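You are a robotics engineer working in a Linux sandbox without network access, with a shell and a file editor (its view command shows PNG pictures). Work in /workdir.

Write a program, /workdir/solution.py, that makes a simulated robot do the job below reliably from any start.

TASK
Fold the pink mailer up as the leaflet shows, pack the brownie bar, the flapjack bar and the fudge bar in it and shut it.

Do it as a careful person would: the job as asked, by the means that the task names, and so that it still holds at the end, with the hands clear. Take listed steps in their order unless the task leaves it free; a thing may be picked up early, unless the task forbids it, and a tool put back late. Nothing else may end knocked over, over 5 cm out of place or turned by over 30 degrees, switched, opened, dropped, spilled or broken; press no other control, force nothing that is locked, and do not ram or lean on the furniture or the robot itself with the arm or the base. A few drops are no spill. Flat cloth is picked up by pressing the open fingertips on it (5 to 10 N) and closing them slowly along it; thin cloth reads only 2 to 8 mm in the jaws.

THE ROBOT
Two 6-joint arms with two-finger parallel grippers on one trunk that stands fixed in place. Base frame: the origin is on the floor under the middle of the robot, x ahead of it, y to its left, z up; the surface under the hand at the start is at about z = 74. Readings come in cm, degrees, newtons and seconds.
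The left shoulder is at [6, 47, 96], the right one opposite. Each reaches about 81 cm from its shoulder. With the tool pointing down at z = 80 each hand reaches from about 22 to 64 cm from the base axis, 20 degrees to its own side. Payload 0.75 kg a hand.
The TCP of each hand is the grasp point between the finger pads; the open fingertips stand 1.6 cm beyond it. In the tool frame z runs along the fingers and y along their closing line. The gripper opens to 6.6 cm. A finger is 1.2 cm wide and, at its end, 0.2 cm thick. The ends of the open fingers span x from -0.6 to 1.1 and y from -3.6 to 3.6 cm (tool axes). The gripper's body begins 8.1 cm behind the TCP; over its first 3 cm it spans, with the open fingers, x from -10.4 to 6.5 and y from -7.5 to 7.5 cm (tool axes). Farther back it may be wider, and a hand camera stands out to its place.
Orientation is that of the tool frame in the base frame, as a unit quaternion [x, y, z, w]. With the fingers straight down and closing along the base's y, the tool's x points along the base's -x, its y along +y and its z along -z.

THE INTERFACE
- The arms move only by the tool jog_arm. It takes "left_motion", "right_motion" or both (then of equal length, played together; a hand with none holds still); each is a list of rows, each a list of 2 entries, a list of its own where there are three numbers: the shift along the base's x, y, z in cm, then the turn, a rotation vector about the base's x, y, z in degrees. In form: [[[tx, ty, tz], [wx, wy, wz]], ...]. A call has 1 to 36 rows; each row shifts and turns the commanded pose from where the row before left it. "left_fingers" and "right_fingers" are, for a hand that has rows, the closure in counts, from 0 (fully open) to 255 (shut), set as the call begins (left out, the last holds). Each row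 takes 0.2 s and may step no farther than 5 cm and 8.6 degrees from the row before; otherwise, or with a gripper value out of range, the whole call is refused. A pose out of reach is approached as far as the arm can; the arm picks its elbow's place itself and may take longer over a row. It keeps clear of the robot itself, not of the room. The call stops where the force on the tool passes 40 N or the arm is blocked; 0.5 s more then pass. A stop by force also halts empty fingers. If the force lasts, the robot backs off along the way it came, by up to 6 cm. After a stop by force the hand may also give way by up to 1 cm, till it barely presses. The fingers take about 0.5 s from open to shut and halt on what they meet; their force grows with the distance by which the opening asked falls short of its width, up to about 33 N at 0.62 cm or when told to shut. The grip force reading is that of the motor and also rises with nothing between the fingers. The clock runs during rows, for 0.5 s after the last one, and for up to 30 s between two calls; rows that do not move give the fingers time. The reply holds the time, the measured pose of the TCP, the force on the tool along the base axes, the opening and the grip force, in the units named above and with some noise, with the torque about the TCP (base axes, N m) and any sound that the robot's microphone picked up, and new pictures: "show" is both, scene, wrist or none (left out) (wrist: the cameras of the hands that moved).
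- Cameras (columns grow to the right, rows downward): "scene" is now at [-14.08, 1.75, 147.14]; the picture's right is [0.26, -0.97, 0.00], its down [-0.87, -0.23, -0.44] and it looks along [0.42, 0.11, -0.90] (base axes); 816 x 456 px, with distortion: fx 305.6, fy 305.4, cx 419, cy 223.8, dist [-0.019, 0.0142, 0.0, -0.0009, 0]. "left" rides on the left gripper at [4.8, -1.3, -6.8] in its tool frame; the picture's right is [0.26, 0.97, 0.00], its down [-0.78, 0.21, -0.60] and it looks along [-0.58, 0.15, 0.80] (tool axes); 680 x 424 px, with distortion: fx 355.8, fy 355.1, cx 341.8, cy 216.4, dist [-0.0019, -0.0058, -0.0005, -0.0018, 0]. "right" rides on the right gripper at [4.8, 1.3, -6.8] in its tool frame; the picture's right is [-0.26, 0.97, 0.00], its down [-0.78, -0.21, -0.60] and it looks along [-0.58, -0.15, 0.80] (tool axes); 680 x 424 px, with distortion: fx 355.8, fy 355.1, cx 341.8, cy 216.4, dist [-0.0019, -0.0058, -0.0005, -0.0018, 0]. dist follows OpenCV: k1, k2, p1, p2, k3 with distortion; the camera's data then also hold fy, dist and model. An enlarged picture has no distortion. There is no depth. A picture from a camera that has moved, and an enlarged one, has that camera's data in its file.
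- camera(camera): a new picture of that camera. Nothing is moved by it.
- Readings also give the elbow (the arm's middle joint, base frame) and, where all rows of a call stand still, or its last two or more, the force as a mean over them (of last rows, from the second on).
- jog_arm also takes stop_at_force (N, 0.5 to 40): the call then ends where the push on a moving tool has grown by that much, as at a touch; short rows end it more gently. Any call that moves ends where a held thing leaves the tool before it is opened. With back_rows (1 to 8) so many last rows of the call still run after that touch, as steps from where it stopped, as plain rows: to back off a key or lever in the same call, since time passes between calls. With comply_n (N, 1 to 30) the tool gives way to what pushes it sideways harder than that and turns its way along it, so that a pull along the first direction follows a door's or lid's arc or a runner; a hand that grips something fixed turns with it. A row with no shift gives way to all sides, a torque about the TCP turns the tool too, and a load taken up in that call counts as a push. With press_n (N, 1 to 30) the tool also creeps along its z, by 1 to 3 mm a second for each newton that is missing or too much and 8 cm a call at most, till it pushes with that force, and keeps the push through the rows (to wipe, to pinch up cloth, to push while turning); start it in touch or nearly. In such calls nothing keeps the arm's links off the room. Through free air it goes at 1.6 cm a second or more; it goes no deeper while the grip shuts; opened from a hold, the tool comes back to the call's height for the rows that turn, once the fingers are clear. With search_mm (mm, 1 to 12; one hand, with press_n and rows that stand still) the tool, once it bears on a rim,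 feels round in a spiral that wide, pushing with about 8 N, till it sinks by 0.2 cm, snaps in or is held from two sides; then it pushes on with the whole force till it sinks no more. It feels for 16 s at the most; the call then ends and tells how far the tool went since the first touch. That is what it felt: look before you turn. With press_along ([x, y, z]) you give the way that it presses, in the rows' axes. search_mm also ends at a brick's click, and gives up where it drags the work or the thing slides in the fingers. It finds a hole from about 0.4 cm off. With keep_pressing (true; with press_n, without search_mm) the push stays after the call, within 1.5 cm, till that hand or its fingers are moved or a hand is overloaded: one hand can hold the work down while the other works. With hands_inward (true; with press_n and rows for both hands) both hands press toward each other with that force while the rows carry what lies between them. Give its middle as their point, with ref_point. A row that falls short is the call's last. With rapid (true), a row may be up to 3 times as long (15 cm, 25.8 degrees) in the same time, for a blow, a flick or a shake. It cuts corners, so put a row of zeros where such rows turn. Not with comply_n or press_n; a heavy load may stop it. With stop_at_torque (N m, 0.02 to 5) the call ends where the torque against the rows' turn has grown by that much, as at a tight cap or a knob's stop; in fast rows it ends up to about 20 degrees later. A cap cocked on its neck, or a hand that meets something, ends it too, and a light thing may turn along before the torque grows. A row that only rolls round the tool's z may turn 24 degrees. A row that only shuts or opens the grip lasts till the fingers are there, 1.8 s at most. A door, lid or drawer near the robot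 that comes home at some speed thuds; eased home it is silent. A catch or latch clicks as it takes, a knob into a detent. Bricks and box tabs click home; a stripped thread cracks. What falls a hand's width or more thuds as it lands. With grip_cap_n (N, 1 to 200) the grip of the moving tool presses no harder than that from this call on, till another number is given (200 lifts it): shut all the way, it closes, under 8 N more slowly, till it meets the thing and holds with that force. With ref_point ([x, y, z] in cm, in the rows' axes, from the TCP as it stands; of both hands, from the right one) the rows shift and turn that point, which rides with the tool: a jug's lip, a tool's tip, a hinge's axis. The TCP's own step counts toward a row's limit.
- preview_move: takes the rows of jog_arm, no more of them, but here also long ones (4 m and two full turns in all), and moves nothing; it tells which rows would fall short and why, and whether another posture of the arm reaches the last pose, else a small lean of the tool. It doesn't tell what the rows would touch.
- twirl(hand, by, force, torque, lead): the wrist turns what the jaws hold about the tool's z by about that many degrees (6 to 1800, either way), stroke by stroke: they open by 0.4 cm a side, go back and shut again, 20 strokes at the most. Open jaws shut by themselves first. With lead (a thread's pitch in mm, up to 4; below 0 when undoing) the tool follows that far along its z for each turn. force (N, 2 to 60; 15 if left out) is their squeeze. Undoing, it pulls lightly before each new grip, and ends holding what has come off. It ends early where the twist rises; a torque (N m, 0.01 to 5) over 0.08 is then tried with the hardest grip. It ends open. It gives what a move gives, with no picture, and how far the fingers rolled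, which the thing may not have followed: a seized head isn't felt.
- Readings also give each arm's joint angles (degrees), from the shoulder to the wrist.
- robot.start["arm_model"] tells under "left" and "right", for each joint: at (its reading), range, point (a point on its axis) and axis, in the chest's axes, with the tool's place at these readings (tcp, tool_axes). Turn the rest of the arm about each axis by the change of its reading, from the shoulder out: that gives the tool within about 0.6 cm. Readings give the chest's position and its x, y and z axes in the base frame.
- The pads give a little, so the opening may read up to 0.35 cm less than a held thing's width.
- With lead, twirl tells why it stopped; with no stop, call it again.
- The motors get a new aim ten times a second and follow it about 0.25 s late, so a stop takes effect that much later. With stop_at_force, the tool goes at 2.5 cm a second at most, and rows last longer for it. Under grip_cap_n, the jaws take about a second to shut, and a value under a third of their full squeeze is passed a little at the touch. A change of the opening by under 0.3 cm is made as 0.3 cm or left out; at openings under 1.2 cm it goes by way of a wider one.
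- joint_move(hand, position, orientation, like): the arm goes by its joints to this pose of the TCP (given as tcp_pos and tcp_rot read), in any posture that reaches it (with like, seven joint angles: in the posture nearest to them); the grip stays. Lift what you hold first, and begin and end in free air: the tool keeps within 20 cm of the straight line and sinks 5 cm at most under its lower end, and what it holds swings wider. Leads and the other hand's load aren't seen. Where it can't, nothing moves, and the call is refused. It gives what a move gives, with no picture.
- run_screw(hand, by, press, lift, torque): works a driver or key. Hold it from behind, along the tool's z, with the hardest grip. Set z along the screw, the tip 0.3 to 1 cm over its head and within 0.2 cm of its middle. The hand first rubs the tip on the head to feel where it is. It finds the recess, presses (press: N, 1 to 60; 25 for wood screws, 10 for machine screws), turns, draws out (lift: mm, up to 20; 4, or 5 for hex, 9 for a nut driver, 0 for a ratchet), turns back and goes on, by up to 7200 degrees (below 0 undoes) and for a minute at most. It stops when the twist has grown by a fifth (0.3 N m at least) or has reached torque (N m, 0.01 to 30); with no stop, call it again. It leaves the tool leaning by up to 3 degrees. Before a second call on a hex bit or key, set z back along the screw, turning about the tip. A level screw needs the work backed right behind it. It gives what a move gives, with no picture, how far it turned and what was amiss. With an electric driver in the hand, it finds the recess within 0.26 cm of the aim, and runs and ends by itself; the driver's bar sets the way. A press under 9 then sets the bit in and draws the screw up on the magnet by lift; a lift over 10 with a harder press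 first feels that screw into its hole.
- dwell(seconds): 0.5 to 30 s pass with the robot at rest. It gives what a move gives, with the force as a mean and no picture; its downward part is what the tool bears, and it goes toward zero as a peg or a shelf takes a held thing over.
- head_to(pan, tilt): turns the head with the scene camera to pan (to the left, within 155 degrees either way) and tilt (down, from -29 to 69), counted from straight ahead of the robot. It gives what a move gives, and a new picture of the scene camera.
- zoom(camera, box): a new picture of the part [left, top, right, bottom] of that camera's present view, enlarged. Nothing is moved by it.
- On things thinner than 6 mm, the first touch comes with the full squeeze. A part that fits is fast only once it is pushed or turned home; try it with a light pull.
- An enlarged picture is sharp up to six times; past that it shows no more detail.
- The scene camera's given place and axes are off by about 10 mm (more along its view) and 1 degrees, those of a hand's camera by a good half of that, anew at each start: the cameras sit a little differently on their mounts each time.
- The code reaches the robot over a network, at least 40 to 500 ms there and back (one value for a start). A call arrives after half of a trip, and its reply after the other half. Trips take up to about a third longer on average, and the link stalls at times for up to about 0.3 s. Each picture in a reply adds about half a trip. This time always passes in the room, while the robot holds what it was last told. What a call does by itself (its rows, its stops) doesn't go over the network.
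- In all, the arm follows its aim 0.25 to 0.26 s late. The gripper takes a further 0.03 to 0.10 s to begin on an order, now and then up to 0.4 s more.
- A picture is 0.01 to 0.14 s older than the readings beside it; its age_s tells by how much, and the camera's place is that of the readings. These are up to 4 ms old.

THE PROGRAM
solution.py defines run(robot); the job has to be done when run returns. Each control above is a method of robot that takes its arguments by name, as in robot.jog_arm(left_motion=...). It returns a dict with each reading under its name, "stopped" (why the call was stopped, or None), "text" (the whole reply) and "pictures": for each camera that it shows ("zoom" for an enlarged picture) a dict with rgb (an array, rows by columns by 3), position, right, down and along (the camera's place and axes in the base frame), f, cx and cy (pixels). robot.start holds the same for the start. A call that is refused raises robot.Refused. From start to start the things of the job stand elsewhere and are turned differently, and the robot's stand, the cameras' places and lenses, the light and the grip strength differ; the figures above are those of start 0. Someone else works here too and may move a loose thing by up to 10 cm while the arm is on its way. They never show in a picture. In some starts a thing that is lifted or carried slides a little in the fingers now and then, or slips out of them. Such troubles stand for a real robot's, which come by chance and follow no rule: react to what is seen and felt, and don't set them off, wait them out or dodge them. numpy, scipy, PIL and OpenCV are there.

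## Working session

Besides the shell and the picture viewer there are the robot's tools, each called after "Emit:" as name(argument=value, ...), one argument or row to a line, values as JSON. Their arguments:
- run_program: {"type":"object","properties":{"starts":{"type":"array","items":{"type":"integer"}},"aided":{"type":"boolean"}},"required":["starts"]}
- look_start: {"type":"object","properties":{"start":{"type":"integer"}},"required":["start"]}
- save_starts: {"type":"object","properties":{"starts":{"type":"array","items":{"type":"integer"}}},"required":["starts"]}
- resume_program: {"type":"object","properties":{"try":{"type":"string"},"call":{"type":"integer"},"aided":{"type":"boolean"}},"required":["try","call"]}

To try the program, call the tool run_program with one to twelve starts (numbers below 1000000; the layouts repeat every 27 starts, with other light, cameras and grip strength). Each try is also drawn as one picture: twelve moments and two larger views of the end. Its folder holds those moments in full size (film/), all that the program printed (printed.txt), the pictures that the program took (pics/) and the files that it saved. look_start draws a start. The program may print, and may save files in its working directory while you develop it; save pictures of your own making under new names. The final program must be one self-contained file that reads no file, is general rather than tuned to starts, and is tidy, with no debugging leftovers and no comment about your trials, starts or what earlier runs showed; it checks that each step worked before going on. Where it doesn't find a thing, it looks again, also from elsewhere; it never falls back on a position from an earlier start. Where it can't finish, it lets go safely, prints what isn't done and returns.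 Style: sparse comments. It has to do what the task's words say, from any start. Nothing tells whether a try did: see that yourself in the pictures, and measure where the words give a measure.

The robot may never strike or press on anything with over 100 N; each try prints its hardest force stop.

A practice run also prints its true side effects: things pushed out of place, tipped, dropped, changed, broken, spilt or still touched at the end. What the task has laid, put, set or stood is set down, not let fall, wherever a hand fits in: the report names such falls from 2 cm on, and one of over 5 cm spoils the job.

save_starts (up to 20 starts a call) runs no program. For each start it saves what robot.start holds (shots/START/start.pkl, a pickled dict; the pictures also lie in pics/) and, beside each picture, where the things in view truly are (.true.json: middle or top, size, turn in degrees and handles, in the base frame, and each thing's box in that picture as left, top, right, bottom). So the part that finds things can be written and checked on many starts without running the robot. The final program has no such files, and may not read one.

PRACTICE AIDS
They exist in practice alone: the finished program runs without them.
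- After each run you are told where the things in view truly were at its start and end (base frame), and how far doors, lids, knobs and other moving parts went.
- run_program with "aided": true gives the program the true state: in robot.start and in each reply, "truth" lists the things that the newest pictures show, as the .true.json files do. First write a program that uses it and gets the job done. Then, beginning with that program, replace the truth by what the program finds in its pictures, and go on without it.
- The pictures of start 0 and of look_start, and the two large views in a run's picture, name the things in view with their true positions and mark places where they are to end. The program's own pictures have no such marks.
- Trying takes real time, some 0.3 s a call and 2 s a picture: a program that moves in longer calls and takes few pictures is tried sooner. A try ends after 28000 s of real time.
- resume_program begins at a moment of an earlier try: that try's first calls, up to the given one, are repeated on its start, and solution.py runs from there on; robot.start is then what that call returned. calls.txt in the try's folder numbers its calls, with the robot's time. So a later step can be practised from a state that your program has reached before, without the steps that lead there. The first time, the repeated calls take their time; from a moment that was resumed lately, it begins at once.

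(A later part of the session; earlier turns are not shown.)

View /tmp/m.png

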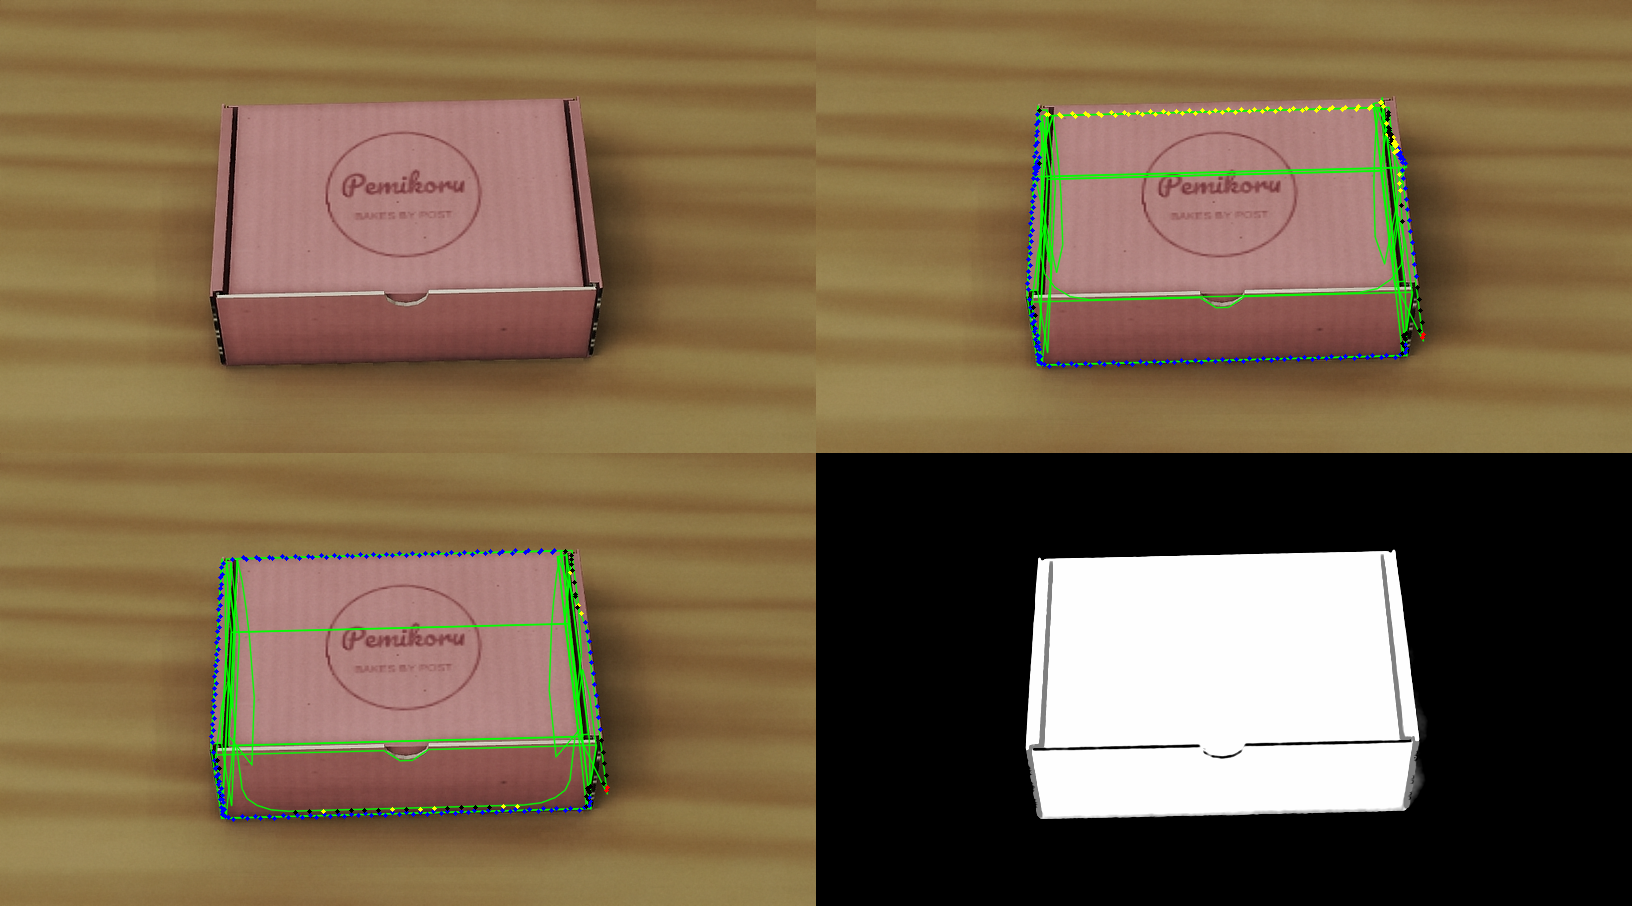

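```bash
cd /workdir; wc -l dev/p*.py; cat dev/p1_geom.py dev/p3_motion.py
```

```text
  253 dev/p1_geom.py
  320 dev/p2_vision.py
  225 dev/p3_motion.py
  148 dev/p4_survey.py
  165 dev/p5_fold.py
  183 dev/p6_walls.py
  126 dev/p7_bars.py
   90 dev/p8_lid.py
  202 dev/p9_job.py
 1712 total
"""Folds the pink mailer as its leaflet shows, packs the three bars and shuts it.

Lengths are in cm and angles in degrees. The mailer's own frame has its origin under the middle
of its floor, X toward the lid, Y to the left and Z up.
"""
import contextlib
import itertools

import cv2
import numpy as np
from scipy.ndimage import map_coordinates, uniform_filter1d
from scipy.optimize import least_squares, minimize
from scipy.spatial.transform import Rotation

SIDE = {'left': 1, 'right': -1}
TABLE = 74.0
CARD = 0.15
OPEN = 6.6
TIP = np.array([0.25, 0.0, 1.6])
DOWN = np.diag([-1.0, 1.0, -1.0])
BARS = {'brownie': (10.0, 4.5, 1.8), 'fudge': (8.5, 3.5, 1.7), 'flapjack': (10.5, 4.0, 1.7)}


class Trouble(Exception):
    """A step that could not be brought to its end."""


# ---------------------------------------------------------------- geometry

def vec(*v):
    return np.array(v, float)


def unit(v):
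    return np.asarray(v, float) / np.linalg.norm(v)


def sind(a):
    return np.sin(np.radians(a))


def cosd(a):
    return np.cos(np.radians(a))


def rx(a):
    c, s = cosd(a), sind(a)
    return np.array([[1, 0, 0], [0, c, -s], [0, s, c]])


def ry(a):
    c, s = cosd(a), sind(a)
    return np.array([[c, 0, s], [0, 1, 0], [-s, 0, c]])


def rz(a):
    c, s = cosd(a), sind(a)
    return np.array([[c, -s, 0], [s, c, 0], [0, 0, 1]])


def turn(w):
    return cv2.Rodrigues(np.radians(np.asarray(w, float)))[0]


def turn_of(R):
    return Rotation.from_matrix(R).as_rotvec(degrees=True)


def wrap(a, period=360):
    return (a + period / 2) % period - period / 2


def tool_axes(z, y):
    """The tool's axes with the fingers along z and closing as nearly as may be along y."""
    z = unit(z)
    y = unit(np.asarray(y, float) - z * np.dot(y, z))
    return np.c_[np.cross(y, z), y, z]


# ---------------------------------------------------------------- the arms' kinematics

UPPER, UPPER_BEND, FORE, HAND = 30.585, 11.23, 30.0, 19.97
FLANGE = ry(-90) @ DOWN
JOINT_RANGE = np.array([[-175, 175], [-104, 70], [2, 178], [-175, 175], [-105, 126], [-175, 175]], float)


def forward(hand, q):
    """TCP position and axes, and a point on each joint's axis with that axis."""
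    s = SIDE[hand]
    shoulder = vec(6, 47 * s, 96)
    R = rz(-s * q[0])
    axes = [vec(0, 0, -s), R[:, 1], R[:, 1]]
    elbow = shoulder + UPPER * (R @ ry(q[1] + UPPER_BEND))[:, 2]
    R = R @ ry(q[1] + q[2] - 90)
    wrist = elbow + FORE * R[:, 0]
    axes.append(-s * R[:, 0])
    R = R @ rx(-s * q[3]) @ ry(q[4])
    axes += [R[:, 1], -s * R[:, 0]]
    points = np.array([shoulder, shoulder, elbow, elbow, wrist, wrist])
    return wrist + HAND * R[:, 0], R @ rx(-s * q[5]) @ FLANGE, points, np.array(axes)


def inverse(hand, p, R, near):
    """Joint angles for a TCP pose, in the posture nearest to the angles given."""
    s = SIDE[hand]
    w = p - HAND * R[:, 2] - vec(6, 47 * s, 96)
    d = np.linalg.norm(w)
    rise = np.degrees(np.arcsin(w[2] / d))
    a = np.degrees(np.arccos(np.clip((UPPER ** 2 + d * d - FORE ** 2) / (2 * UPPER * d), -1, 1)))
    b = np.degrees(np.arccos(np.clip((FORE ** 2 + d * d - UPPER ** 2) / (2 * FORE * d), -1, 1)))
    q0, q1 = -s * np.degrees(np.arctan2(w[1], w[0])), 90 - rise - a - UPPER_BEND
    q2 = b - rise + 90 - q1
    M = (rz(-s * q0) @ ry(q1 + q2 - 90)).T @ R @ FLANGE.T
    pitch = np.degrees(np.arccos(np.clip(M[0, 0], -1, 1)))
    roll1 = -s * np.degrees(np.arctan2(M[1, 0], -M[2, 0]))
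    roll2 = -s * np.degrees(np.arctan2(M[0, 1], M[0, 2]))
    wrists = [vec(near[3] + wrap(roll1 + k - near[3]), p, near[5] + wrap(roll2 + k - near[5]))
              for k, p in ((0, pitch), (180, -pitch))]
    return np.r_[q0, q1, q2, min(wrists, key=lambda c: np.abs(c - near[3:]).sum())]


def weight_torque(hand, q):
    """Roughly what the arm's own weight puts on each joint, in N m."""
    p, R, points, axes = forward(hand, q)
    parts = ((1, 0.8, (points[0] + points[2]) / 2), (2, 0.85, 0.35 * points[2] + 0.65 * points[4]), (5, 0.6, p - 10 * R[:, 2]))
    return sum((np.arange(6) <= last) * (np.cross(at - points, vec(0, 0, -0.0981 * mass)) * axes).sum(1)
               for last, mass, at in parts)


# ---------------------------------------------------------------- the mailer

def mirrored(half):
    return half + [(x, -y) for x, y in reversed(half)]


def make_panels():
    """name: (parent, a point on the crease, the crease's axis, outline in the flat blank)."""
    panels = {
        'floor': (None, None, None, mirrored([(-6.1, 9.58), (6.1, 9.58)])),
        'front': ('floor', (-6.1, 0), (0, 1), mirrored([(-11.4, 0.3), (-12.4, 1.1), (-12.4, 9.35), (-6.1, 9.35)])),
        'back': ('floor', (6.1, 0), (0, -1), mirrored([(6.1, 9.35), (12.49, 9.35)])),
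        'lid': ('back', (12.49, 0), (0, -1), mirrored([(12.49, 8.75), (24.42, 8.75)])),
        'tuck': ('lid', (24.42, 0), (0, -1),
                 mirrored([(24.42, 8.36), (28.2, 8.36), (29.1, 8.17), (29.75, 7.7), (30.2, 7.0), (30.37, 6.1)])),
    }
    ear = [(6.25, 9.35), (6.25, 14.6), (6.6, 14.95), (10.65, 14.95), (12.0, 12.45), (12.27, 9.35)]
    for hand, s in SIDE.items():
        for name, parent, y, outline in (
                ('outer', 'floor', 9.58, [(-6.12, 9.58), (-6.12, 15.97), (6.12, 15.97), (6.12, 9.58)]),
                ('top', hand + ' outer', 15.97, [(-5.82, 15.97), (-5.8, 16.47), (5.8, 16.47), (5.82, 15.97)]),
                ('inner', hand + ' top', 16.47, [(-5.8, 16.47), (-5.52, 22.6), (5.52, 22.6), (5.8, 16.47)]),
                ('back ear', 'back', 9.35, ear),
                ('front ear', 'front', 9.35, [(-x, y) for x, y in reversed(ear)]),
                ('wing', 'lid', 8.75, [(12.56, 8.75), (12.96, 10.18), (13.84, 11.43), (14.85, 12.46),
                                       (17.72, 14.35), (22.0, 14.35), (23.87, 8.75)])):
            panels[f'{hand} {name}'] = (parent, (0, s * y), (s, 0), [(x, s * y) for x, y in outline[::s]])
    return panels


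PANELS = make_panels()


def rim_samples(outline, spacing=0.7):
    """Points along a panel's outline and the outward direction at each."""
    corners = np.c_[outline, np.zeros(len(outline))]
    points, outward = [], []
    for a, b in zip(corners, np.roll(corners, -1, 0)):
        n = int(np.linalg.norm(b - a) / spacing)
        points += [a + (b - a) * (k + 0.5) / n for k in range(n)]
        outward += [np.cross(vec(0, 0, 1), unit(b - a))] * n
    return np.array(points), np.array(outward)


def bounds(outline):
    """The lines that bound a panel, as rows of an outward normal and a distance."""
    corners = cv2.convexHull(np.float32(outline))[:, 0].astype(float)
    sides = np.roll(corners, -1, 0) - corners
    normals = sides[:, ::-1] * vec(1, -1) / np.linalg.norm(sides, axis=1, keepdims=True)
    return np.c_[normals, (normals * corners).sum(1)]


def within(name, points):
    return (points[:, :2] @ BOUNDS[name][:, :2].T < BOUNDS[name][:, 2]).all(1)


def cut_rim(name):
    """The part of a panel's rim that is no crease."""
    points, outward = RIMS[name]
    cut = ~np.any([within(other, points + 0.05 * outward) for other in PANELS if other != name], axis=0)
    return points[cut], np.cross(outward[cut], vec(0, 0, 1))


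RIMS = {name: rim_samples(panel[3]) for name, panel in PANELS.items()}
BOUNDS = {name: bounds(panel[3]) for name, panel in PANELS.items()}
CUTS = {name: cut_rim(name) for name in PANELS}


class Mailer:
    """Where the mailer lies and how far each crease is folded."""

    def __init__(self, x, y, yaw, folds=None):
        self.x, self.y, self.yaw = x, y, yaw
        self.folds = dict.fromkeys(list(PANELS)[1:], 0.0) | (folds or {})

    def changed(self, shift=(0, 0, 0), folds=None):
        return Mailer(self.x + shift[0], self.y + shift[1], self.yaw + shift[2], self.folds | (folds or {}))

    def way_to(self, other):
        return vec(other.x - self.x, other.y - self.y, wrap(other.yaw - self.yaw))

    @property
    def axes(self):
        return rz(self.yaw)

    def to_base(self, p):
        return vec(self.x, self.y, TABLE) + np.asarray(p, float) @ self.axes.T

    def from_base(self, p):
        return (np.asarray(p, float) - vec(self.x, self.y, TABLE)) @ self.axes

    def frames(self):
        """For each panel the turn and shift that take it from the flat blank to the base frame."""
        frames = {'floor': (self.axes, vec(self.x, self.y, TABLE + CARD / 2))}
        for name, (parent, pivot, axis, _) in PANELS.items():
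            if parent:
                R, t = frames[parent]
                fold, pivot = turn(vec(*axis, 0) * self.folds[name]), vec(*pivot, 0)
                frames[name] = (R @ fold, t + R @ (pivot - fold @ pivot))
        return frames

    def outlines(self):
        return {name: np.array(PANELS[name][3]) @ R[:, :2].T + t for name, (R, t) in self.frames().items()}

    def rim(self, eye):
        """The rims of the faces that are turned toward the eye, with their outward directions."""
        points, outward = [], []
        for name, (R, t) in self.frames().items():
            p = RIMS[name][0] @ R.T + t
            points.append(p + R[:, 2] * CARD / 2 * np.sign(R[:, 2] @ (eye - p[0])))
            outward.append(RIMS[name][1] @ R.T)
        return np.concatenate(points), np.concatenate(outward)

    def cuts(self, eye):
        """Points on the cut edges that the eye can see, and the edges' directions."""
        frames = self.frames()
        points = np.concatenate([CUTS[name][0] @ R.T + t for name, (R, t) in frames.items()])
        along = np.concatenate([CUTS[name][1] @ R.T for name, (R, t) in frames.items()])
        seen = np.ones(len(points), bool)
        for name, (R, t) in frames.items():
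            e, p = (eye - t) @ R, (points - t) @ R
            behind = np.flatnonzero(p[:, 2] * np.sign(e[2]) < -0.1)
            seen[behind] &= ~within(name, e + (p[behind] - e) * e[2] / (e[2] - p[behind, 2:]))
        return points[seen], along[seen]


# ---------------------------------------------------------------- moving

ARM_SPREAD = vec(1.5, 1.5, 2.0, 4.0, 3.0, 4.0, 0.3, 0.3, 0.3, 0.4, 0.4, 0.4)
GIVE = vec(0.7, 0.2, 0.19, 0.7, 0.38, 2.0)
REACH = 59.8
PARK = vec(16, -28, 120)


class Pose:
    """A place and axes for the fingertips, and the force with which they are to push there."""

    def __init__(self, at, axes, push=(0, 0, 0)):
        self.at, self.axes, self.push = np.asarray(at, float), axes, np.asarray(push, float)

    def toward(self, other, share):
        return Pose(self.at + share * (other.at - self.at), turn(share * turn_of(other.axes @ self.axes.T)) @ self.axes,
                    self.push + share * (other.push - self.push))

    def shifted(self, by, push=(0, 0, 0)):
        return Pose(self.at + by, self.axes, push)

    def distance(self, other):
        return np.linalg.norm(other.at - self.at) + np.linalg.norm(turn_of(other.axes @ self.axes.T)) / 10

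    def rows_to(self, other, step):
        return int(np.ceil(max(np.linalg.norm(other.at - self.at) / step, np.linalg.norm(other.push - self.push) / 4,
                               np.linalg.norm(turn_of(other.axes @ self.axes.T)) / min(3 * step + 1, 6.5), 0.1)))


class Arm:
    """One arm. Its poses are those of the point between the ends of the fingers, as they truly lie.

    errors holds the joints' offsets, a shift of the shoulder and a turn of the camera on its mount.
    """

    def __init__(self, hand, start):
        self.hand, self.side = hand, SIDE[hand]
        self.errors = self.calibrated = np.zeros(12)
        self.lag = np.c_[np.zeros(6), vec(0, 0.15, 0.15, 0, 0, 0), vec(0.35, 0.55, 0.35, 0.15, 0.15, 0.2)]
        self.lag_spread = np.array([np.diag([0.2, 0.04, 0.15]) ** 2] * 6)
        self.travel = 0.0
        self.mount = None
        self.read(start)
        self.settle()

    def read(self, reply):
        if self.hand + '_tcp_pos' in reply:
            self.tcp = vec(*reply[self.hand + '_tcp_pos']), Rotation.from_quat(reply[self.hand + '_tcp_rot']).as_matrix()
            self.joints = inverse(self.hand, *self.tcp, np.delete(reply[self.hand + '_joint angles'], 2))
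            self.width = reply[self.hand + '_grip_width']
            self.squeeze = reply[self.hand + '_grip_force']
            self.force = vec(*reply[self.hand + '_contact_force'])

    def settle(self):
        """Takes the measured pose as the commanded one."""
        self.aim, self.wanted, self.drag, self.push = self.tcp, self.joints, np.zeros(6), np.zeros(3)

    def pose_at(self, joints, errors=None):
        errors = self.errors if errors is None else errors
        p, R = forward(self.hand, joints + errors[:6])[:2]
        return p + R @ TIP + errors[6:9], R

    def stretch(self, pose):
        """How far from the shoulder the wrist has to be."""
        return np.linalg.norm(pose.at - self.errors[6:9] - pose.axes @ (TIP + vec(0, 0, HAND)) - vec(6, 47 * self.side, 96))

    def joints_for(self, pose, near):
        if self.stretch(pose) > REACH:
            raise Trouble(f'the {self.hand} hand does not reach {pose.at.round(1)}')
        p = pose.at - self.errors[6:9] - pose.axes @ TIP
        return inverse(self.hand, p, pose.axes, near + self.errors[:6]) - self.errors[:6]

    def posture_for(self, path):
        """The room that the wrist's joints have along a path, and the joint angles for its first pose that give the most."""
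        def room(joints):
            least = 12
            for a, b in zip(path, path[1:] + path[-1:]):
                for share in np.linspace(0, 1, a.rows_to(b, 3) + 1):
                    q = joints = self.joints_for(a.toward(b, share), joints)
                    least = min(least, 172 - abs(q[3]), 172 - abs(q[5]), 2 * abs(q[4] + self.errors[4]) - 20, 122 - q[4], 101 + q[4])
            return least + 2 * (joints[4] * self.wanted[4] > 0)

        true = self.joints_for(path[0], self.wanted) + self.errors[:6]
        flipped = true * vec(1, 1, 1, 1, -1, 1) + vec(0, 0, 0, 180, 0, 180)
        return max(((room(q), q) for q in wrap(np.array([true, flipped]) - self.errors[:6])), key=lambda choice: choice[0])

    def lens_at(self, joints, errors=None):
        errors = self.errors if errors is None else errors
        p, R = self.pose_at(joints, errors)
        R = R @ turn(errors[9:])
        return self.mount.placed(p + R @ (self.mount.position - TIP), R @ self.mount.axes)

    @property
    def pose(self):
        return Pose(*self.pose_at(self.joints))

    @property
    def goal(self):
        return Pose(*self.pose_at(self.wanted), self.push)

    @property
    def parked(self):
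        return np.abs(self.wanted[:3] - PARK).max() < 3

    def lag_causes(self, joints):
        """What a joint trails its command by: something of its own, the weight on it and friction."""
        return np.c_[np.ones(6), weight_torque(self.hand, joints), -self.drag]

    def learn_lag(self):
        """Improves the estimate of the lag from where a move through free air has ended."""
        causes = self.lag_causes(self.wanted)
        miss = self.joints - inverse(self.hand, *self.aim, self.wanted) - (causes * self.lag).sum(1)
        self.lag_spread[:, 0, 0] += min(0.0006 * self.travel, 0.02)
        self.travel = 0.0
        for j, cause in enumerate(causes):
            noise = (0.08 if j < 3 else 0.15) + 0.5 * (abs(self.drag[j]) < 1)
            gain = self.lag_spread[j] @ cause / (cause @ self.lag_spread[j] @ cause + noise ** 2)
            self.lag[j] += gain * np.clip(miss[j], -1, 1)
            self.lag_spread[j] -= np.outer(gain, cause @ self.lag_spread[j])

    def row(self, pose):
        """The row that leads on to this pose, with a lead in each joint that makes up for its lag."""
        joints = self.joints_for(pose, self.wanted)
        self.drag = np.clip(self.drag + (joints - self.wanted) / 0.12, -1, 1)
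        self.travel += np.abs(joints - self.wanted).max()
        points, axes = forward(self.hand, joints)[2:]
        torque = (np.cross(pose.at - points, pose.push / 100) * axes).sum(1)
        aim = forward(self.hand, joints - (self.lag_causes(joints) * self.lag).sum(1) + GIVE * torque)[:2]
        row = [(aim[0] - self.aim[0]).tolist(), turn_of(aim[1] @ self.aim[1].T).tolist()]
        self.aim, self.wanted, self.push = aim, joints, pose.push
        return row


def closure(width):
    return int(round(np.clip(255 * (1 - width / OPEN), 0, 255)))


class Rig:
    """The robot with both arms."""

    def __init__(self, robot):
        self.robot = robot
        self.arms = {hand: Arm(hand, robot.start) for hand in SIDE}
        self.clicks = 0

    def call(self, name, **arguments):
        reply = getattr(self.robot, name)(**arguments)
        for arm in self.arms.values():
            arm.read(reply)
        self.clicks += str(reply.get('heard')).count('click')
        return reply

    def jump(self, arm, joints):
        """Goes by the joints, after which the commanded pose is known exactly. A refused way is tried in two parts."""
        p, R = forward(arm.hand, joints)[:2]
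        try:
            self.call('joint_move', hand=arm.hand, position=p.tolist(), orientation=Rotation.from_matrix(R).as_quat().tolist(),
                      like=np.insert(joints, 2, 0).tolist())
        except self.robot.Refused as refusal:
            print('   !! refused', arm.hand, arm.wanted.round(), joints.round())
            if np.abs(joints - arm.wanted).max() < 25:
                raise Trouble(str(refusal))
            self.jump(arm, 0.45 * arm.wanted + 0.55 * joints)
            self.jump(arm, joints)
        arm.aim, arm.wanted, arm.drag, arm.push = (p, R), joints, np.zeros(6), np.zeros(3)

    def park(self, arm):
        if not arm.parked:
            self.jump(arm, np.r_[PARK, arm.wanted[3:]])

    def park_both(self):
        for arm in self.arms.values():
            self.park(arm)

    def go(self, arm, path):
        """Goes to where a path begins. Where the wrist has to turn far, it does so out at the side."""
        joints = arm.posture_for(path)[1]
        if np.abs(joints - arm.wanted)[3:].max() > 60:
            self.park(arm)
            self.jump(arm, np.r_[PARK, joints[3:]])
        self.jump(arm, joints)

    def regain(self, goals):
        """Takes up these poses again after a stop, which has reset what both hands are told."""
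        for arm, goal in goals.items():
            arm.row(goal.shifted(np.zeros(3)))
            self.jump(arm, inverse(arm.hand, *arm.aim, arm.wanted))
        self.move({arm: [goal] for arm, goal in goals.items()})

    def move(self, paths, step=3.0, widths=None, rest=0, free=False, show=None, holding=False, **options):
        """Leads each arm through its list of poses; the lists are of one length and played together."""
        poses = {arm: [] for arm in paths}
        last = {arm: arm.goal for arm in paths}
        for leg in zip(*paths.values()):
            leg = dict(zip(paths, leg))
            n = max(last[arm].rows_to(leg[arm], step) for arm in paths)
            for arm in paths:
                poses[arm] += [last[arm].toward(leg[arm], (k + 1) / n) for k in range(n)]
            last = leg
        for arm in paths:
            poses[arm] += [last[arm]] * rest
        fingers = {arm.hand + '_fingers': closure(width) for arm, width in (widths or {}).items()}
        first, count = 0, len(next(iter(poses.values())))
        while first < count:
            rows = {arm.hand + '_motion': [arm.row(pose) for pose in poses[arm][first:first + 36]] for arm in paths}
            pictures = {'show': show} if show and first + 36 >= count else {}
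            try:
                reply = self.call('jog_arm', **rows, **fingers, **pictures, **options)
            except self.robot.Refused as refusal:
                reply = {'stopped': str(refusal)}
            if reply['stopped'] or any('out of reach' in key for key in reply):
                idle = {arm: arm.goal for arm in self.arms.values() if arm not in paths and not arm.parked and reply['stopped']}
                for arm in (*paths, *idle):
                    arm.settle()
                if holding or 'left the tool' not in (reply['stopped'] or ''):
                    raise Trouble(reply['stopped'] or 'a hand fell short of its goal')
                first += min(range(min(36, count - first)), key=lambda k: sum(arm.pose.distance(poses[arm][first + k]) for arm in paths))
                self.regain({arm: poses[arm][first] for arm in paths} | idle)
            else:
                first += 36
        for arm in paths if free else ():
            arm.learn_lag()
        return reply
```

```bash
cd /workdir; cat dev/p6_walls.py dev/p9_job.py
```

```text
# ---------------------------------------------------------------- the front and back walls

def carried(pose, before, after, name):
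    """Where a pose gets to that rides on a panel while the mailer changes."""
    (R0, t0), (R1, t1) = before.frames()[name], after.frames()[name]
    return Pose(t1 + R1 @ R0.T @ (pose.at - t0), R1 @ R0.T @ pose.axes)


EAR_SWEEP = {
    'back': ((3.6, -1.8, 7.8, 42, 4.6), (4, 0, 7.6, 41, 4.6), (3.7, 1.7, 7.5, 38, 4.6), (3, 3, 7.7, 34, 4.6), (1.8, 3.8, 8.5, 30, 4.6),
             (0, 3.9, 9.6, 25, 4.6), (0, 3.8, 9.6, 25, 3.8), (-1.8, 3.5, 10.6, 21, 3.8), (-1.8, 0.25, 10.6, 21, 0.3),
             (-1.8, 6.0, 11, 21, OPEN), (-1.8, 7.0, 11.2, 21, OPEN), (-1.8, 6.0, 11.2, 21, OPEN)),
    'front': ((3.6, -2.0, 7.8, 42, 4.6), (4, 0, 7.6, 42, 4.6), (3.7, 1.7, 7.5, 42, 4.6), (3, 3, 7.5, 42, 4.6), (1.8, 3.8, 7.6, 42, 4.6),
              (0, 3.9, 8.0, 42, 4.6), (0, 3.8, 8.0, 42, 3.8), (-2.0, 3.5, 8.6, 42, 3.8), (-2.0, 0.25, 8.6, 42, 0.3),
              (-2.0, 5.4, 10.5, 42, OPEN), (-2.0, 7.9, 11.3, 42, OPEN), (-2.0, 6.0, 11.3, 42, OPEN)),
}
# The outer finger's way at a side wall: Y, Z, the hand's lean and its opening.
SIDE_SCOOP = ((24.8, 2.5, 50), (23.5, 0.2, 50), (21.8, 0.2, 50), (21.2, 2.9, 52), (19.6, 5.6, 54), (16.5, 7.7, 55), (13.2, 8.3, 55),
              (10.9, 8.3, 55), (9.7, 8.25, 52))
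SIDE_CREASE = ((8, 8.2, 50), (7.4, 7.7, 48), (7.3, 7, 46), (7.3, 6.2, 46))
SIDE_LEAVE = ((7.8, 8.4, 46), (11, 11, 52), (18, 12, 58))
SIDE_RAISE = ((17.5, 3.2, 64, 4.6), (13, 3.3, 64, 4.6), (9.55, 4.3, 60, 4.6))
SIDE_CLOSE = ((9.6, 4.2, 42, 4.6), (9.7, 4.0, 24, 4.6), (9.7, 3.0, 14, 3.8), (9.7, 1.6, 5, 2.9), (9.75, 1.2, 0, 2.9),
              (9.75, 1.3, 0, 2.1), (11.2, 2.7, 0, 2.1), (9.8, 2.4, 0, 0.9))


def side_folds(arm):
    return [f'{arm.hand} {name}' for name in ('outer', 'top', 'inner')]


class Walls(Folder):

    def behind_back(self, angle, u, y, slant, tilt, width):
        """The left hand's lower finger behind the back wall, u from its crease, coming in from the side."""
        back = swung(EX, UP, angle - 90)
        point = vec(6.1, y, CARD / 2) + u * swung(EX, UP, angle) + 0.08 * back
        return self.finger_at(point, ry(-angle) @ rz(-slant) @ leaning(0, 90 + tilt), back, width)

    def raise_back(self, target):
        left, right = self.arms.values()
        self.pry(left, 'left wing', (18.6, 14.35), EY, DOWN, 28, 7)
        hold = (0.8, -3), leaning(0, -35)

        def scoop():
            return [self.finger_at(vec(18.6, y, z), leaning(0, 55), EY) for y, z in ((16.5, 2.5), (15.2, 0.25), (13.3, 0.25), (11, 0.35))]

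        def lift():
            return [self.behind_back(*stage, OPEN) for stage in ((3, 11.5, 10, 0, -33), (12, 9, 9.3, 5, -28), (20, 7.5, 8.6, 14, -22),
                                                                 (30, 5.8, 8.4, 26, -14))]

        closing = ((38, 5.0, 8.6, 30, -7, 4.4), (45, 4.9, 8.9, 30, -2, 2.2), (50, 4.9, 9.4, 30, 0, 1.0), (54, 4.9, 10.2, 30, 0, 0))

        def swing(grip, start, angles):
            # The pinched ear is tilted back so that the hand's body stays off the table.
            stages = [start.changed(start.way_to(target) * ramp(max(angles[:k + 1]), 58, 100),
                                    {'back': angle, 'left back ear': -28 * ramp(angle, 122, 148)}) for k, angle in enumerate(angles)]
            return [carried(grip, start, stage, 'left back ear').shifted(0.15 * UP) for stage in stages]

        there, home = list(np.linspace(54, 151, 17)), list(np.linspace(145, 88, 10))
        plan = scoop() + lift() + swing(self.behind_back(*closing[-1]), self.mailer.changed(folds={'back': 54}), there)
        reply = self.approach({left: plan, right: [self.at((*hold[0], 2.5), hold[1])]}, {left: OPEN, right: 0})
        self.look(reply, 0.6, ['left wing'])
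        self.press({right: hold}, 20)
        self.move({left: scoop()[1:] + lift()[:2]}, step=0.8, free=True)
        self.move({left: lift()[2:]}, step=1.0, free=True)
        for stage in closing:
            self.fold({'back': stage[0]})
            self.move({left: [self.behind_back(*stage)]}, step=1.0, widths={left: stage[-1]}, rest=1, free=stage[-1] > 0)
        poses = swing(left.pose, self.mailer, there + home)
        self.let_go(right)
        self.park(right)
        self.move({left: poses[:len(there)]}, step=1.2, free=True, rest=1)
        self.mailer = self.mailer.changed(self.mailer.way_to(target), {'back': 151})
        self.call('dwell', seconds=30)
        self.move({left: poses[len(there):]}, step=1.2, free=True)
        self.fold({'back': 90, 'right back ear': -10, 'left wing': 2})
        self.move({left: [left.goal]}, widths={left: 3})
        self.withdraw(left, by=9)

    def raise_front(self, most=164):
        left, right = self.arms.values()
        self.pry(left, 'front', (-12.4, 4), -EX, leaning(0, 0, -90), 26, 7)
        holds = {right: ((2.6, -12), leaning(-5, -35))}

        def pose(angle, radius=5.0):
            point = vec(-6.1, 3, CARD / 2) + radius * swung(-EX, UP, angle) + 0.1 * swung(-EX, UP, angle - 90)
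            return self.finger_at(point, leaning(-np.interp(angle, (20, 70), (25, 42)), 0, -90), -EX)

        def path():
            return [pose(18, 7.3), pose(2, 7), pose(2.3, 5.9), pose(12, 5.3)] + [pose(a) for a in np.linspace(25, most, 12)]

        self.look(self.approach({left: path()} | self.hovering(holds), {left: OPEN, right: 0}), 0.6, ['front', 'back'])
        self.press(holds, 20)
        self.move({left: path()[1:6]}, step=0.8)
        self.move({left: path()[6:]}, step=1.2, rest=1, free=True)
        self.fold({'front': 152})
        self.call('dwell', seconds=25)
        self.move({left: path()[:9:-1] + [pose(86, 6), pose(86, 10)]}, step=1.5)
        self.fold({'front': 94, 'left front ear': -30, 'right front ear': -30})
        self.withdraw(left)
        self.let_go(right)

    def outer_spots(self, *arms):
        return {arm: ((0, 14 * arm.side), leaning(0, 30 * arm.side)) for arm in arms}

    def turn_ear(self, arm, holder, end):
        holds = self.outer_spots(holder)
        self.hem(arm, f'{arm.hand} {end} ear', EX if end == 'back' else -EX, EAR_SWEEP[end], holds)

    def square_wall(self, arm, end):
        """Turns the front or back wall upright by its ear."""
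        path = [self.at((1.4 if end == 'back' else -1.6, 9.35 * arm.side, z), leaning(-33, 0)) for z in (7.5, 3.4)]
        self.approach({arm: path}, {arm: 3.5}, show=None)
        self.move({arm: path[1:]}, step=1.5, free=True)
        self.move({arm: path[1:]}, widths={arm: 0}, grip_cap_n=12, rest=7)
        upright = carried(arm.pose, self.mailer, self.mailer.changed(folds={end: 94}), f'{arm.hand} {end} ear')
        self.move({arm: [upright.shifted(np.zeros(3), -3 * UP)]}, step=0.5, rest=2)
        self.move({arm: [upright]}, widths={arm: 2.5}, grip_cap_n=200, rest=2)
        self.fold({end: 90})
        self.withdraw(arm, by=8)

    def beside(self, arm, y, z, lean, width=OPEN, push=0):
        """The pose with the outer finger at this place in a side wall's cross section."""
        x, back = np.interp(lean, (15, 42), (-1.8, -3.3)), np.interp(lean, (15, 42), (-18, -8))
        return self.finger_at(vec(x, y * arm.side, z), leaning(back, lean * arm.side), arm.side * EY, width, -push * UP)

    def floor_spot(self, arm):
        return {arm: ((-1.2, 5.0 * arm.side), leaning(-8, 10 * arm.side, 90 * arm.side))}

    def crease_side(self, arm, holder):
        """Raises an outer wall against the ears and bends its top in, by a push close above the crease."""
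        outer, top, inner = side_folds(arm)
        flat = self.mailer.folds[outer] < 10
        if flat:
            self.pry(arm, inner, (-1.5, 22.6 * arm.side), arm.side * EY, leaning(0, 0, 180), 29, 7.5)

        def poses(stages):
            return [self.beside(arm, *stage) for stage in stages]

        holds = self.floor_spot(holder)
        reply = self.approach({arm: poses(SIDE_SCOOP + SIDE_CREASE + SIDE_LEAVE)} | self.hovering(holds), {arm: OPEN, holder: 0}, 6)
        self.look(reply, 0.6, [inner] * flat)
        self.press(holds, 20)
        self.move({arm: poses(SIDE_SCOOP)}, step=0.9, free=True)
        self.fold({outer: 90, top: 20, inner: 20})
        self.move({arm: poses(SIDE_CREASE)}, step=0.4, rest=1)
        self.fold({outer: 45, top: 40, inner: 15})
        self.move({arm: poses(SIDE_LEAVE)}, step=1.5, free=True)
        self.withdraw(arm)
        self.let_go(holder, by=9)

    def close_side(self, arm, holder):
        """Rolls an inner wall down between the jaws and pushes its tabs into their slots."""
        outer, top, inner = side_folds(arm)

        def poses(stages):
            return [self.beside(arm, *stage) for stage in stages]

        holds = self.floor_spot(holder)
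        self.approach({arm: poses(SIDE_RAISE + SIDE_CLOSE)} | self.hovering(holds), {arm: SIDE_RAISE[0][3], holder: 0}, 6, None)
        self.press(holds, 20)
        self.move({arm: poses(SIDE_RAISE)}, step=1.2, free=True)
        if self.mailer.folds[outer] < 75:
            self.clicks = 0
        self.fold({outer: 90})
        for width, stages in itertools.groupby(SIDE_CLOSE, lambda stage: stage[3]):
            if width == SIDE_CLOSE[-1][3]:
                self.let_go(holder, by=9)
                self.park(holder)
            self.move({arm: poses(stages)}, widths={arm: width}, step=np.interp(width, (2.1, 2.9), (0.25, 0.8)))
            peek(self)
            self.fold({top: 90, inner: 90})
        self.move({arm: poses([(9.75, 2.4, 0, 0.6)])}, widths={arm: 0}, rest=5, grip_cap_n=14)
        peek(self)
        for force in (8, 13, 18, 23, 28):
            if self.clicks < 2 and arm.width < 0.85:
                self.move({arm: poses([(9.75, 1.9, 0, 0.6, force)])}, step=0.2)
        self.move({arm: [arm.pose]})
        self.move({arm: poses([(10.25, 2.4, 0, 1.6)])}, widths={arm: 1.6}, grip_cap_n=200)
        self.move({arm: poses([(12, 3, 0)])}, widths={arm: OPEN})
        self.withdraw(arm, by=9)


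# ---------------------------------------------------------------- the job

FLAT_PLACE, WORK_PLACE = Mailer(26.3, 3.3, 5), Mailer(41, 0.5, 0)
WORK_AREA = ((18, -33), (57, -33), (57, 36), (18, 36))
PARKING = tuple(itertools.product((42, 31, 46, 35, 50), (43, 47)))
WALLS = ['back', 'front']
EARS = [f'{hand} {end} ear' for hand in SIDE for end in WALLS]
SIDE_SHAPES = ((0, 0, 10), (45, 3, 12), (35, 40, 15), (45, 40, 15), (55, 40, 15), (50, 50, 50), (90, 90, 90))


def corners(name, bar):
    return bar[:2] + np.array(list(itertools.product((-0.5, 0.5), repeat=2))) * BARS[name][:2] @ rz(bar[2])[:2, :2].T


def handy(bar):
    return 28 < bar[0] < 53


class Job(Closer):

    def back_off(self):
        """Lets go of whatever the hands hold or press on, and takes them off it."""
        for arm in self.arms.values():
            for _ in range(0 if arm.parked else 3):
                with contextlib.suppress(Trouble):
                    self.move({arm: [arm.goal.shifted(np.zeros(3))]})
                    if arm.width > 0.05:
                        self.move({arm: [arm.goal]}, widths={arm: arm.width + 1}, grip_cap_n=200, rest=2)
                    self.let_go(arm)
                    break

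    def attempt(self, action, *arguments):
        try:
            return action(*arguments)
        except Trouble as trouble:
            print(f'Trouble: {trouble}')
            self.back_off()

    def tries(self, complaint, done, count=3):
        """Counts the tries at a step until it is done."""
        for n in range(count):
            if done():
                return
            yield n
        if not done():
            raise Trouble(complaint)

    def folded(self, name, least):
        return lambda: self.mailer.folds[name] >= least

    def bring(self, place, slack):
        """Moves the mailer to a place, unless it lies near enough."""
        for _ in range(4):
            folds = self.mailer.folds
            if (np.abs(self.mailer.way_to(place)) < slack).all() or 10 < folds['left outer'] < 75:
                return
            if folds['left outer'] >= 75:
                self.attempt(self.slide_box, place)
            else:
                self.attempt(self.drag, place, self.outer_spots(*self.arms.values()) if folds['back'] > 20 else self.flat_spots(place))
            self.survey()

    def get_bearings(self):
        self.find_mounts(self.robot.start['pictures'])
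        for _ in self.tries('the arms could not be checked against the blank', lambda: self.views):
            self.find_mailer()
            self.attempt(self.calibrate, FIRST_VIEWS, (3, 2, 1.4, 0.8, 0.5, 0.25))

    def clearance(self, name, bar):
        """How far a bar lies from the mailer and from where the hands work on it."""
        area = cv2.convexHull(np.float32(np.concatenate([WORK_AREA, *(o[:, :2] for o in self.mailer.outlines().values())])))
        return -max(cv2.pointPolygonTest(area, tuple(corner), True) for corner in corners(name, bar))

    def lay_aside(self, name, bars):
        def room(spot):
            others = [np.hypot(*(spot - bar)[:2]) for other, bar in bars.items() if other != name and bar is not None]
            return min(self.clearance(name, spot), 1) + min([13, *others])

        side = np.sign(bars[name][1])
        self.shift_bar(name, bars[name], max((vec(x, y * side, -40 * side) for x, y in PARKING), key=room))

    def clear_table(self):
        """Lays the bars aside that are in the way of the folding."""
        for _ in range(8):
            picture = self.overview()
            bars = {name: self.spot_bar(name, picture) for name in BARS}
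            in_the_way = [name for name, bar in bars.items() if self.clearance(name, bar) < 0 or not handy(bar)]
            if not in_the_way:
                return
            self.attempt(self.lay_aside, max(in_the_way, key=lambda name: abs(bars[name][1])), bars)
        raise Trouble('the bars could not be laid aside')

    def stand_walls(self):
        self.survey()
        for _ in self.tries('the blank could not be laid ready', lambda: len(self.lays) > 1):
            self.bring(FLAT_PLACE, (0.8, 2, 3))
            self.attempt(self.calibrate, CLOSE_VIEWS, (0.9, 0.6, 0.3, 0.15))
        checkpoint(self, 'b')
        for _ in self.tries('the back wall does not stand', self.folded('back', 65)):
            self.bring(FLAT_PLACE, (1.5, 3, 5))
            self.attempt(self.raise_back, WORK_PLACE.changed((1.4, 0, 2)))
            self.survey(['back', 'left back ear', 'right back ear', 'left wing'], [{'back': angle} for angle in (0, 30, 60, 85)])
        checkpoint(self, 'c')
        for n in self.tries('the front wall does not stand', self.folded('front', 70)):
            self.bring(WORK_PLACE.changed((0.8 + n, 0, 0)), (1.0, 2.5, 4))
            self.attempt(self.raise_front)
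            self.survey(WALLS + EARS)

    def turn_ears(self):
        for (arm, holder), end in itertools.product(itertools.permutations(self.arms.values()), WALLS):
            ear = f'{arm.hand} {end} ear'
            for _ in self.tries(f'the {ear} is not turned in', self.folded(ear, 75)):
                self.bring(WORK_PLACE, (1.0, 2.5, 4))
                self.attempt(self.turn_ear, arm, holder, end)
                self.survey(WALLS + EARS)

    def square_walls(self, arm):
        for end in WALLS * 3:
            if self.mailer.folds[end] < 86:
                self.attempt(self.square_wall, arm, end)
                self.survey(WALLS)

    def lock_side(self, arm, holder):
        outer, top, inner = names = side_folds(arm)
        first = self.mailer.folds[side_folds(holder)[0]] < 75

        def creased():
            return self.mailer.folds[outer] > 25 and self.mailer.folds[top] + self.mailer.folds[inner] > 35

        def work(action):
            self.bring(WORK_PLACE, (1.5, 3, 5))
            if first and self.mailer.folds[outer] < 75:
                self.square_walls(holder)
            self.attempt(action, arm, holder)
            self.survey(names + WALLS * first, [dict(zip(names, shape)) for shape in SIDE_SHAPES])
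            if self.mailer.folds[outer] >= 75:
                self.fold(dict.fromkeys(names, 90))

        for _ in self.tries(f'the {arm.hand} wall could not be creased', creased):
            work(self.crease_side)
        checkpoint(self, 'g' + arm.hand[0])
        self.clicks = 0
        for _ in self.tries(f'the {arm.hand} wall is not locked', lambda: self.mailer.folds[outer] >= 75 and self.clicks, 4):
            work(self.close_side)

    def in_box(self, bar):
        return bar is not None and (np.abs(self.mailer.from_base((*bar[:2], TABLE))[:2]) < (3.5, 8)).all()

    def pack(self, name):
        for _ in range(6):
            self.bring(WORK_PLACE, (2, 4, 6))
            picture = self.overview()
            bar = self.spot_bar(name, picture)
            if not handy(bar):
                self.attempt(self.lay_aside, name, {other: find_bar(picture, other) for other in BARS} | {name: bar})
            elif self.in_box(bar) or self.in_box(self.attempt(self.pack_bar, name, bar)):
                return
            self.survey()
        raise Trouble(f'the {name} bar is not packed')

    def shut(self):
        left, right = self.arms.values()
        self.survey(['lid'])
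        for _ in self.tries('the tuck is not folded', self.folded('tuck', 35)):
            self.bring(WORK_PLACE, (1.5, 4, 6))
            self.attempt(self.fold_tuck, left)
            self.survey(['lid', 'tuck'])
        self.fold({'tuck': 66})
        for arm, holder in ((left, right), (right, left)):
            wing = arm.hand + ' wing'
            for _ in self.tries(f'the {wing} is not folded in', self.folded(wing, 88)):
                self.attempt(self.turn_wing, arm, holder)
                self.survey(['lid', wing])
        checkpoint(self, 'k')
        for _ in self.tries('the lid is not shut', self.folded('lid', 82)):
            self.bring(WORK_PLACE, (1.0, 4, 5))
            self.attempt(self.shut_lid, left)
            self.survey(['lid', 'tuck'], [{'lid': 45, 'tuck': 66}, {'lid': 70, 'tuck': 100}])

    def stages(self):
        left, right = self.arms.values()
        return [('finding the blank', self.get_bearings), ('laying the bars aside', self.clear_table),
                ('raising the front and back walls', self.stand_walls), ('turning the ears in', self.turn_ears),
                ('the left side wall', lambda: self.lock_side(left, right)), ('the right side wall', lambda: self.lock_side(right, left)),
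                *((f'packing the {name} bar', lambda name=name: self.pack(name)) for name in SLOTS), ('shutting the lid', self.shut)]


def run(robot):
    job = Job(robot)
    stages = job.stages()
    try:
        while stages:
            stages[0][1]()
            stages.pop(0)
        print('The mailer is folded, packed and shut.')
    except Trouble as trouble:
        job.back_off()
        print(f'Stopped: {trouble}. Not done: {", ".join(name for name, _ in stages)}.')
    with contextlib.suppress(Trouble):
        job.park_both()
```

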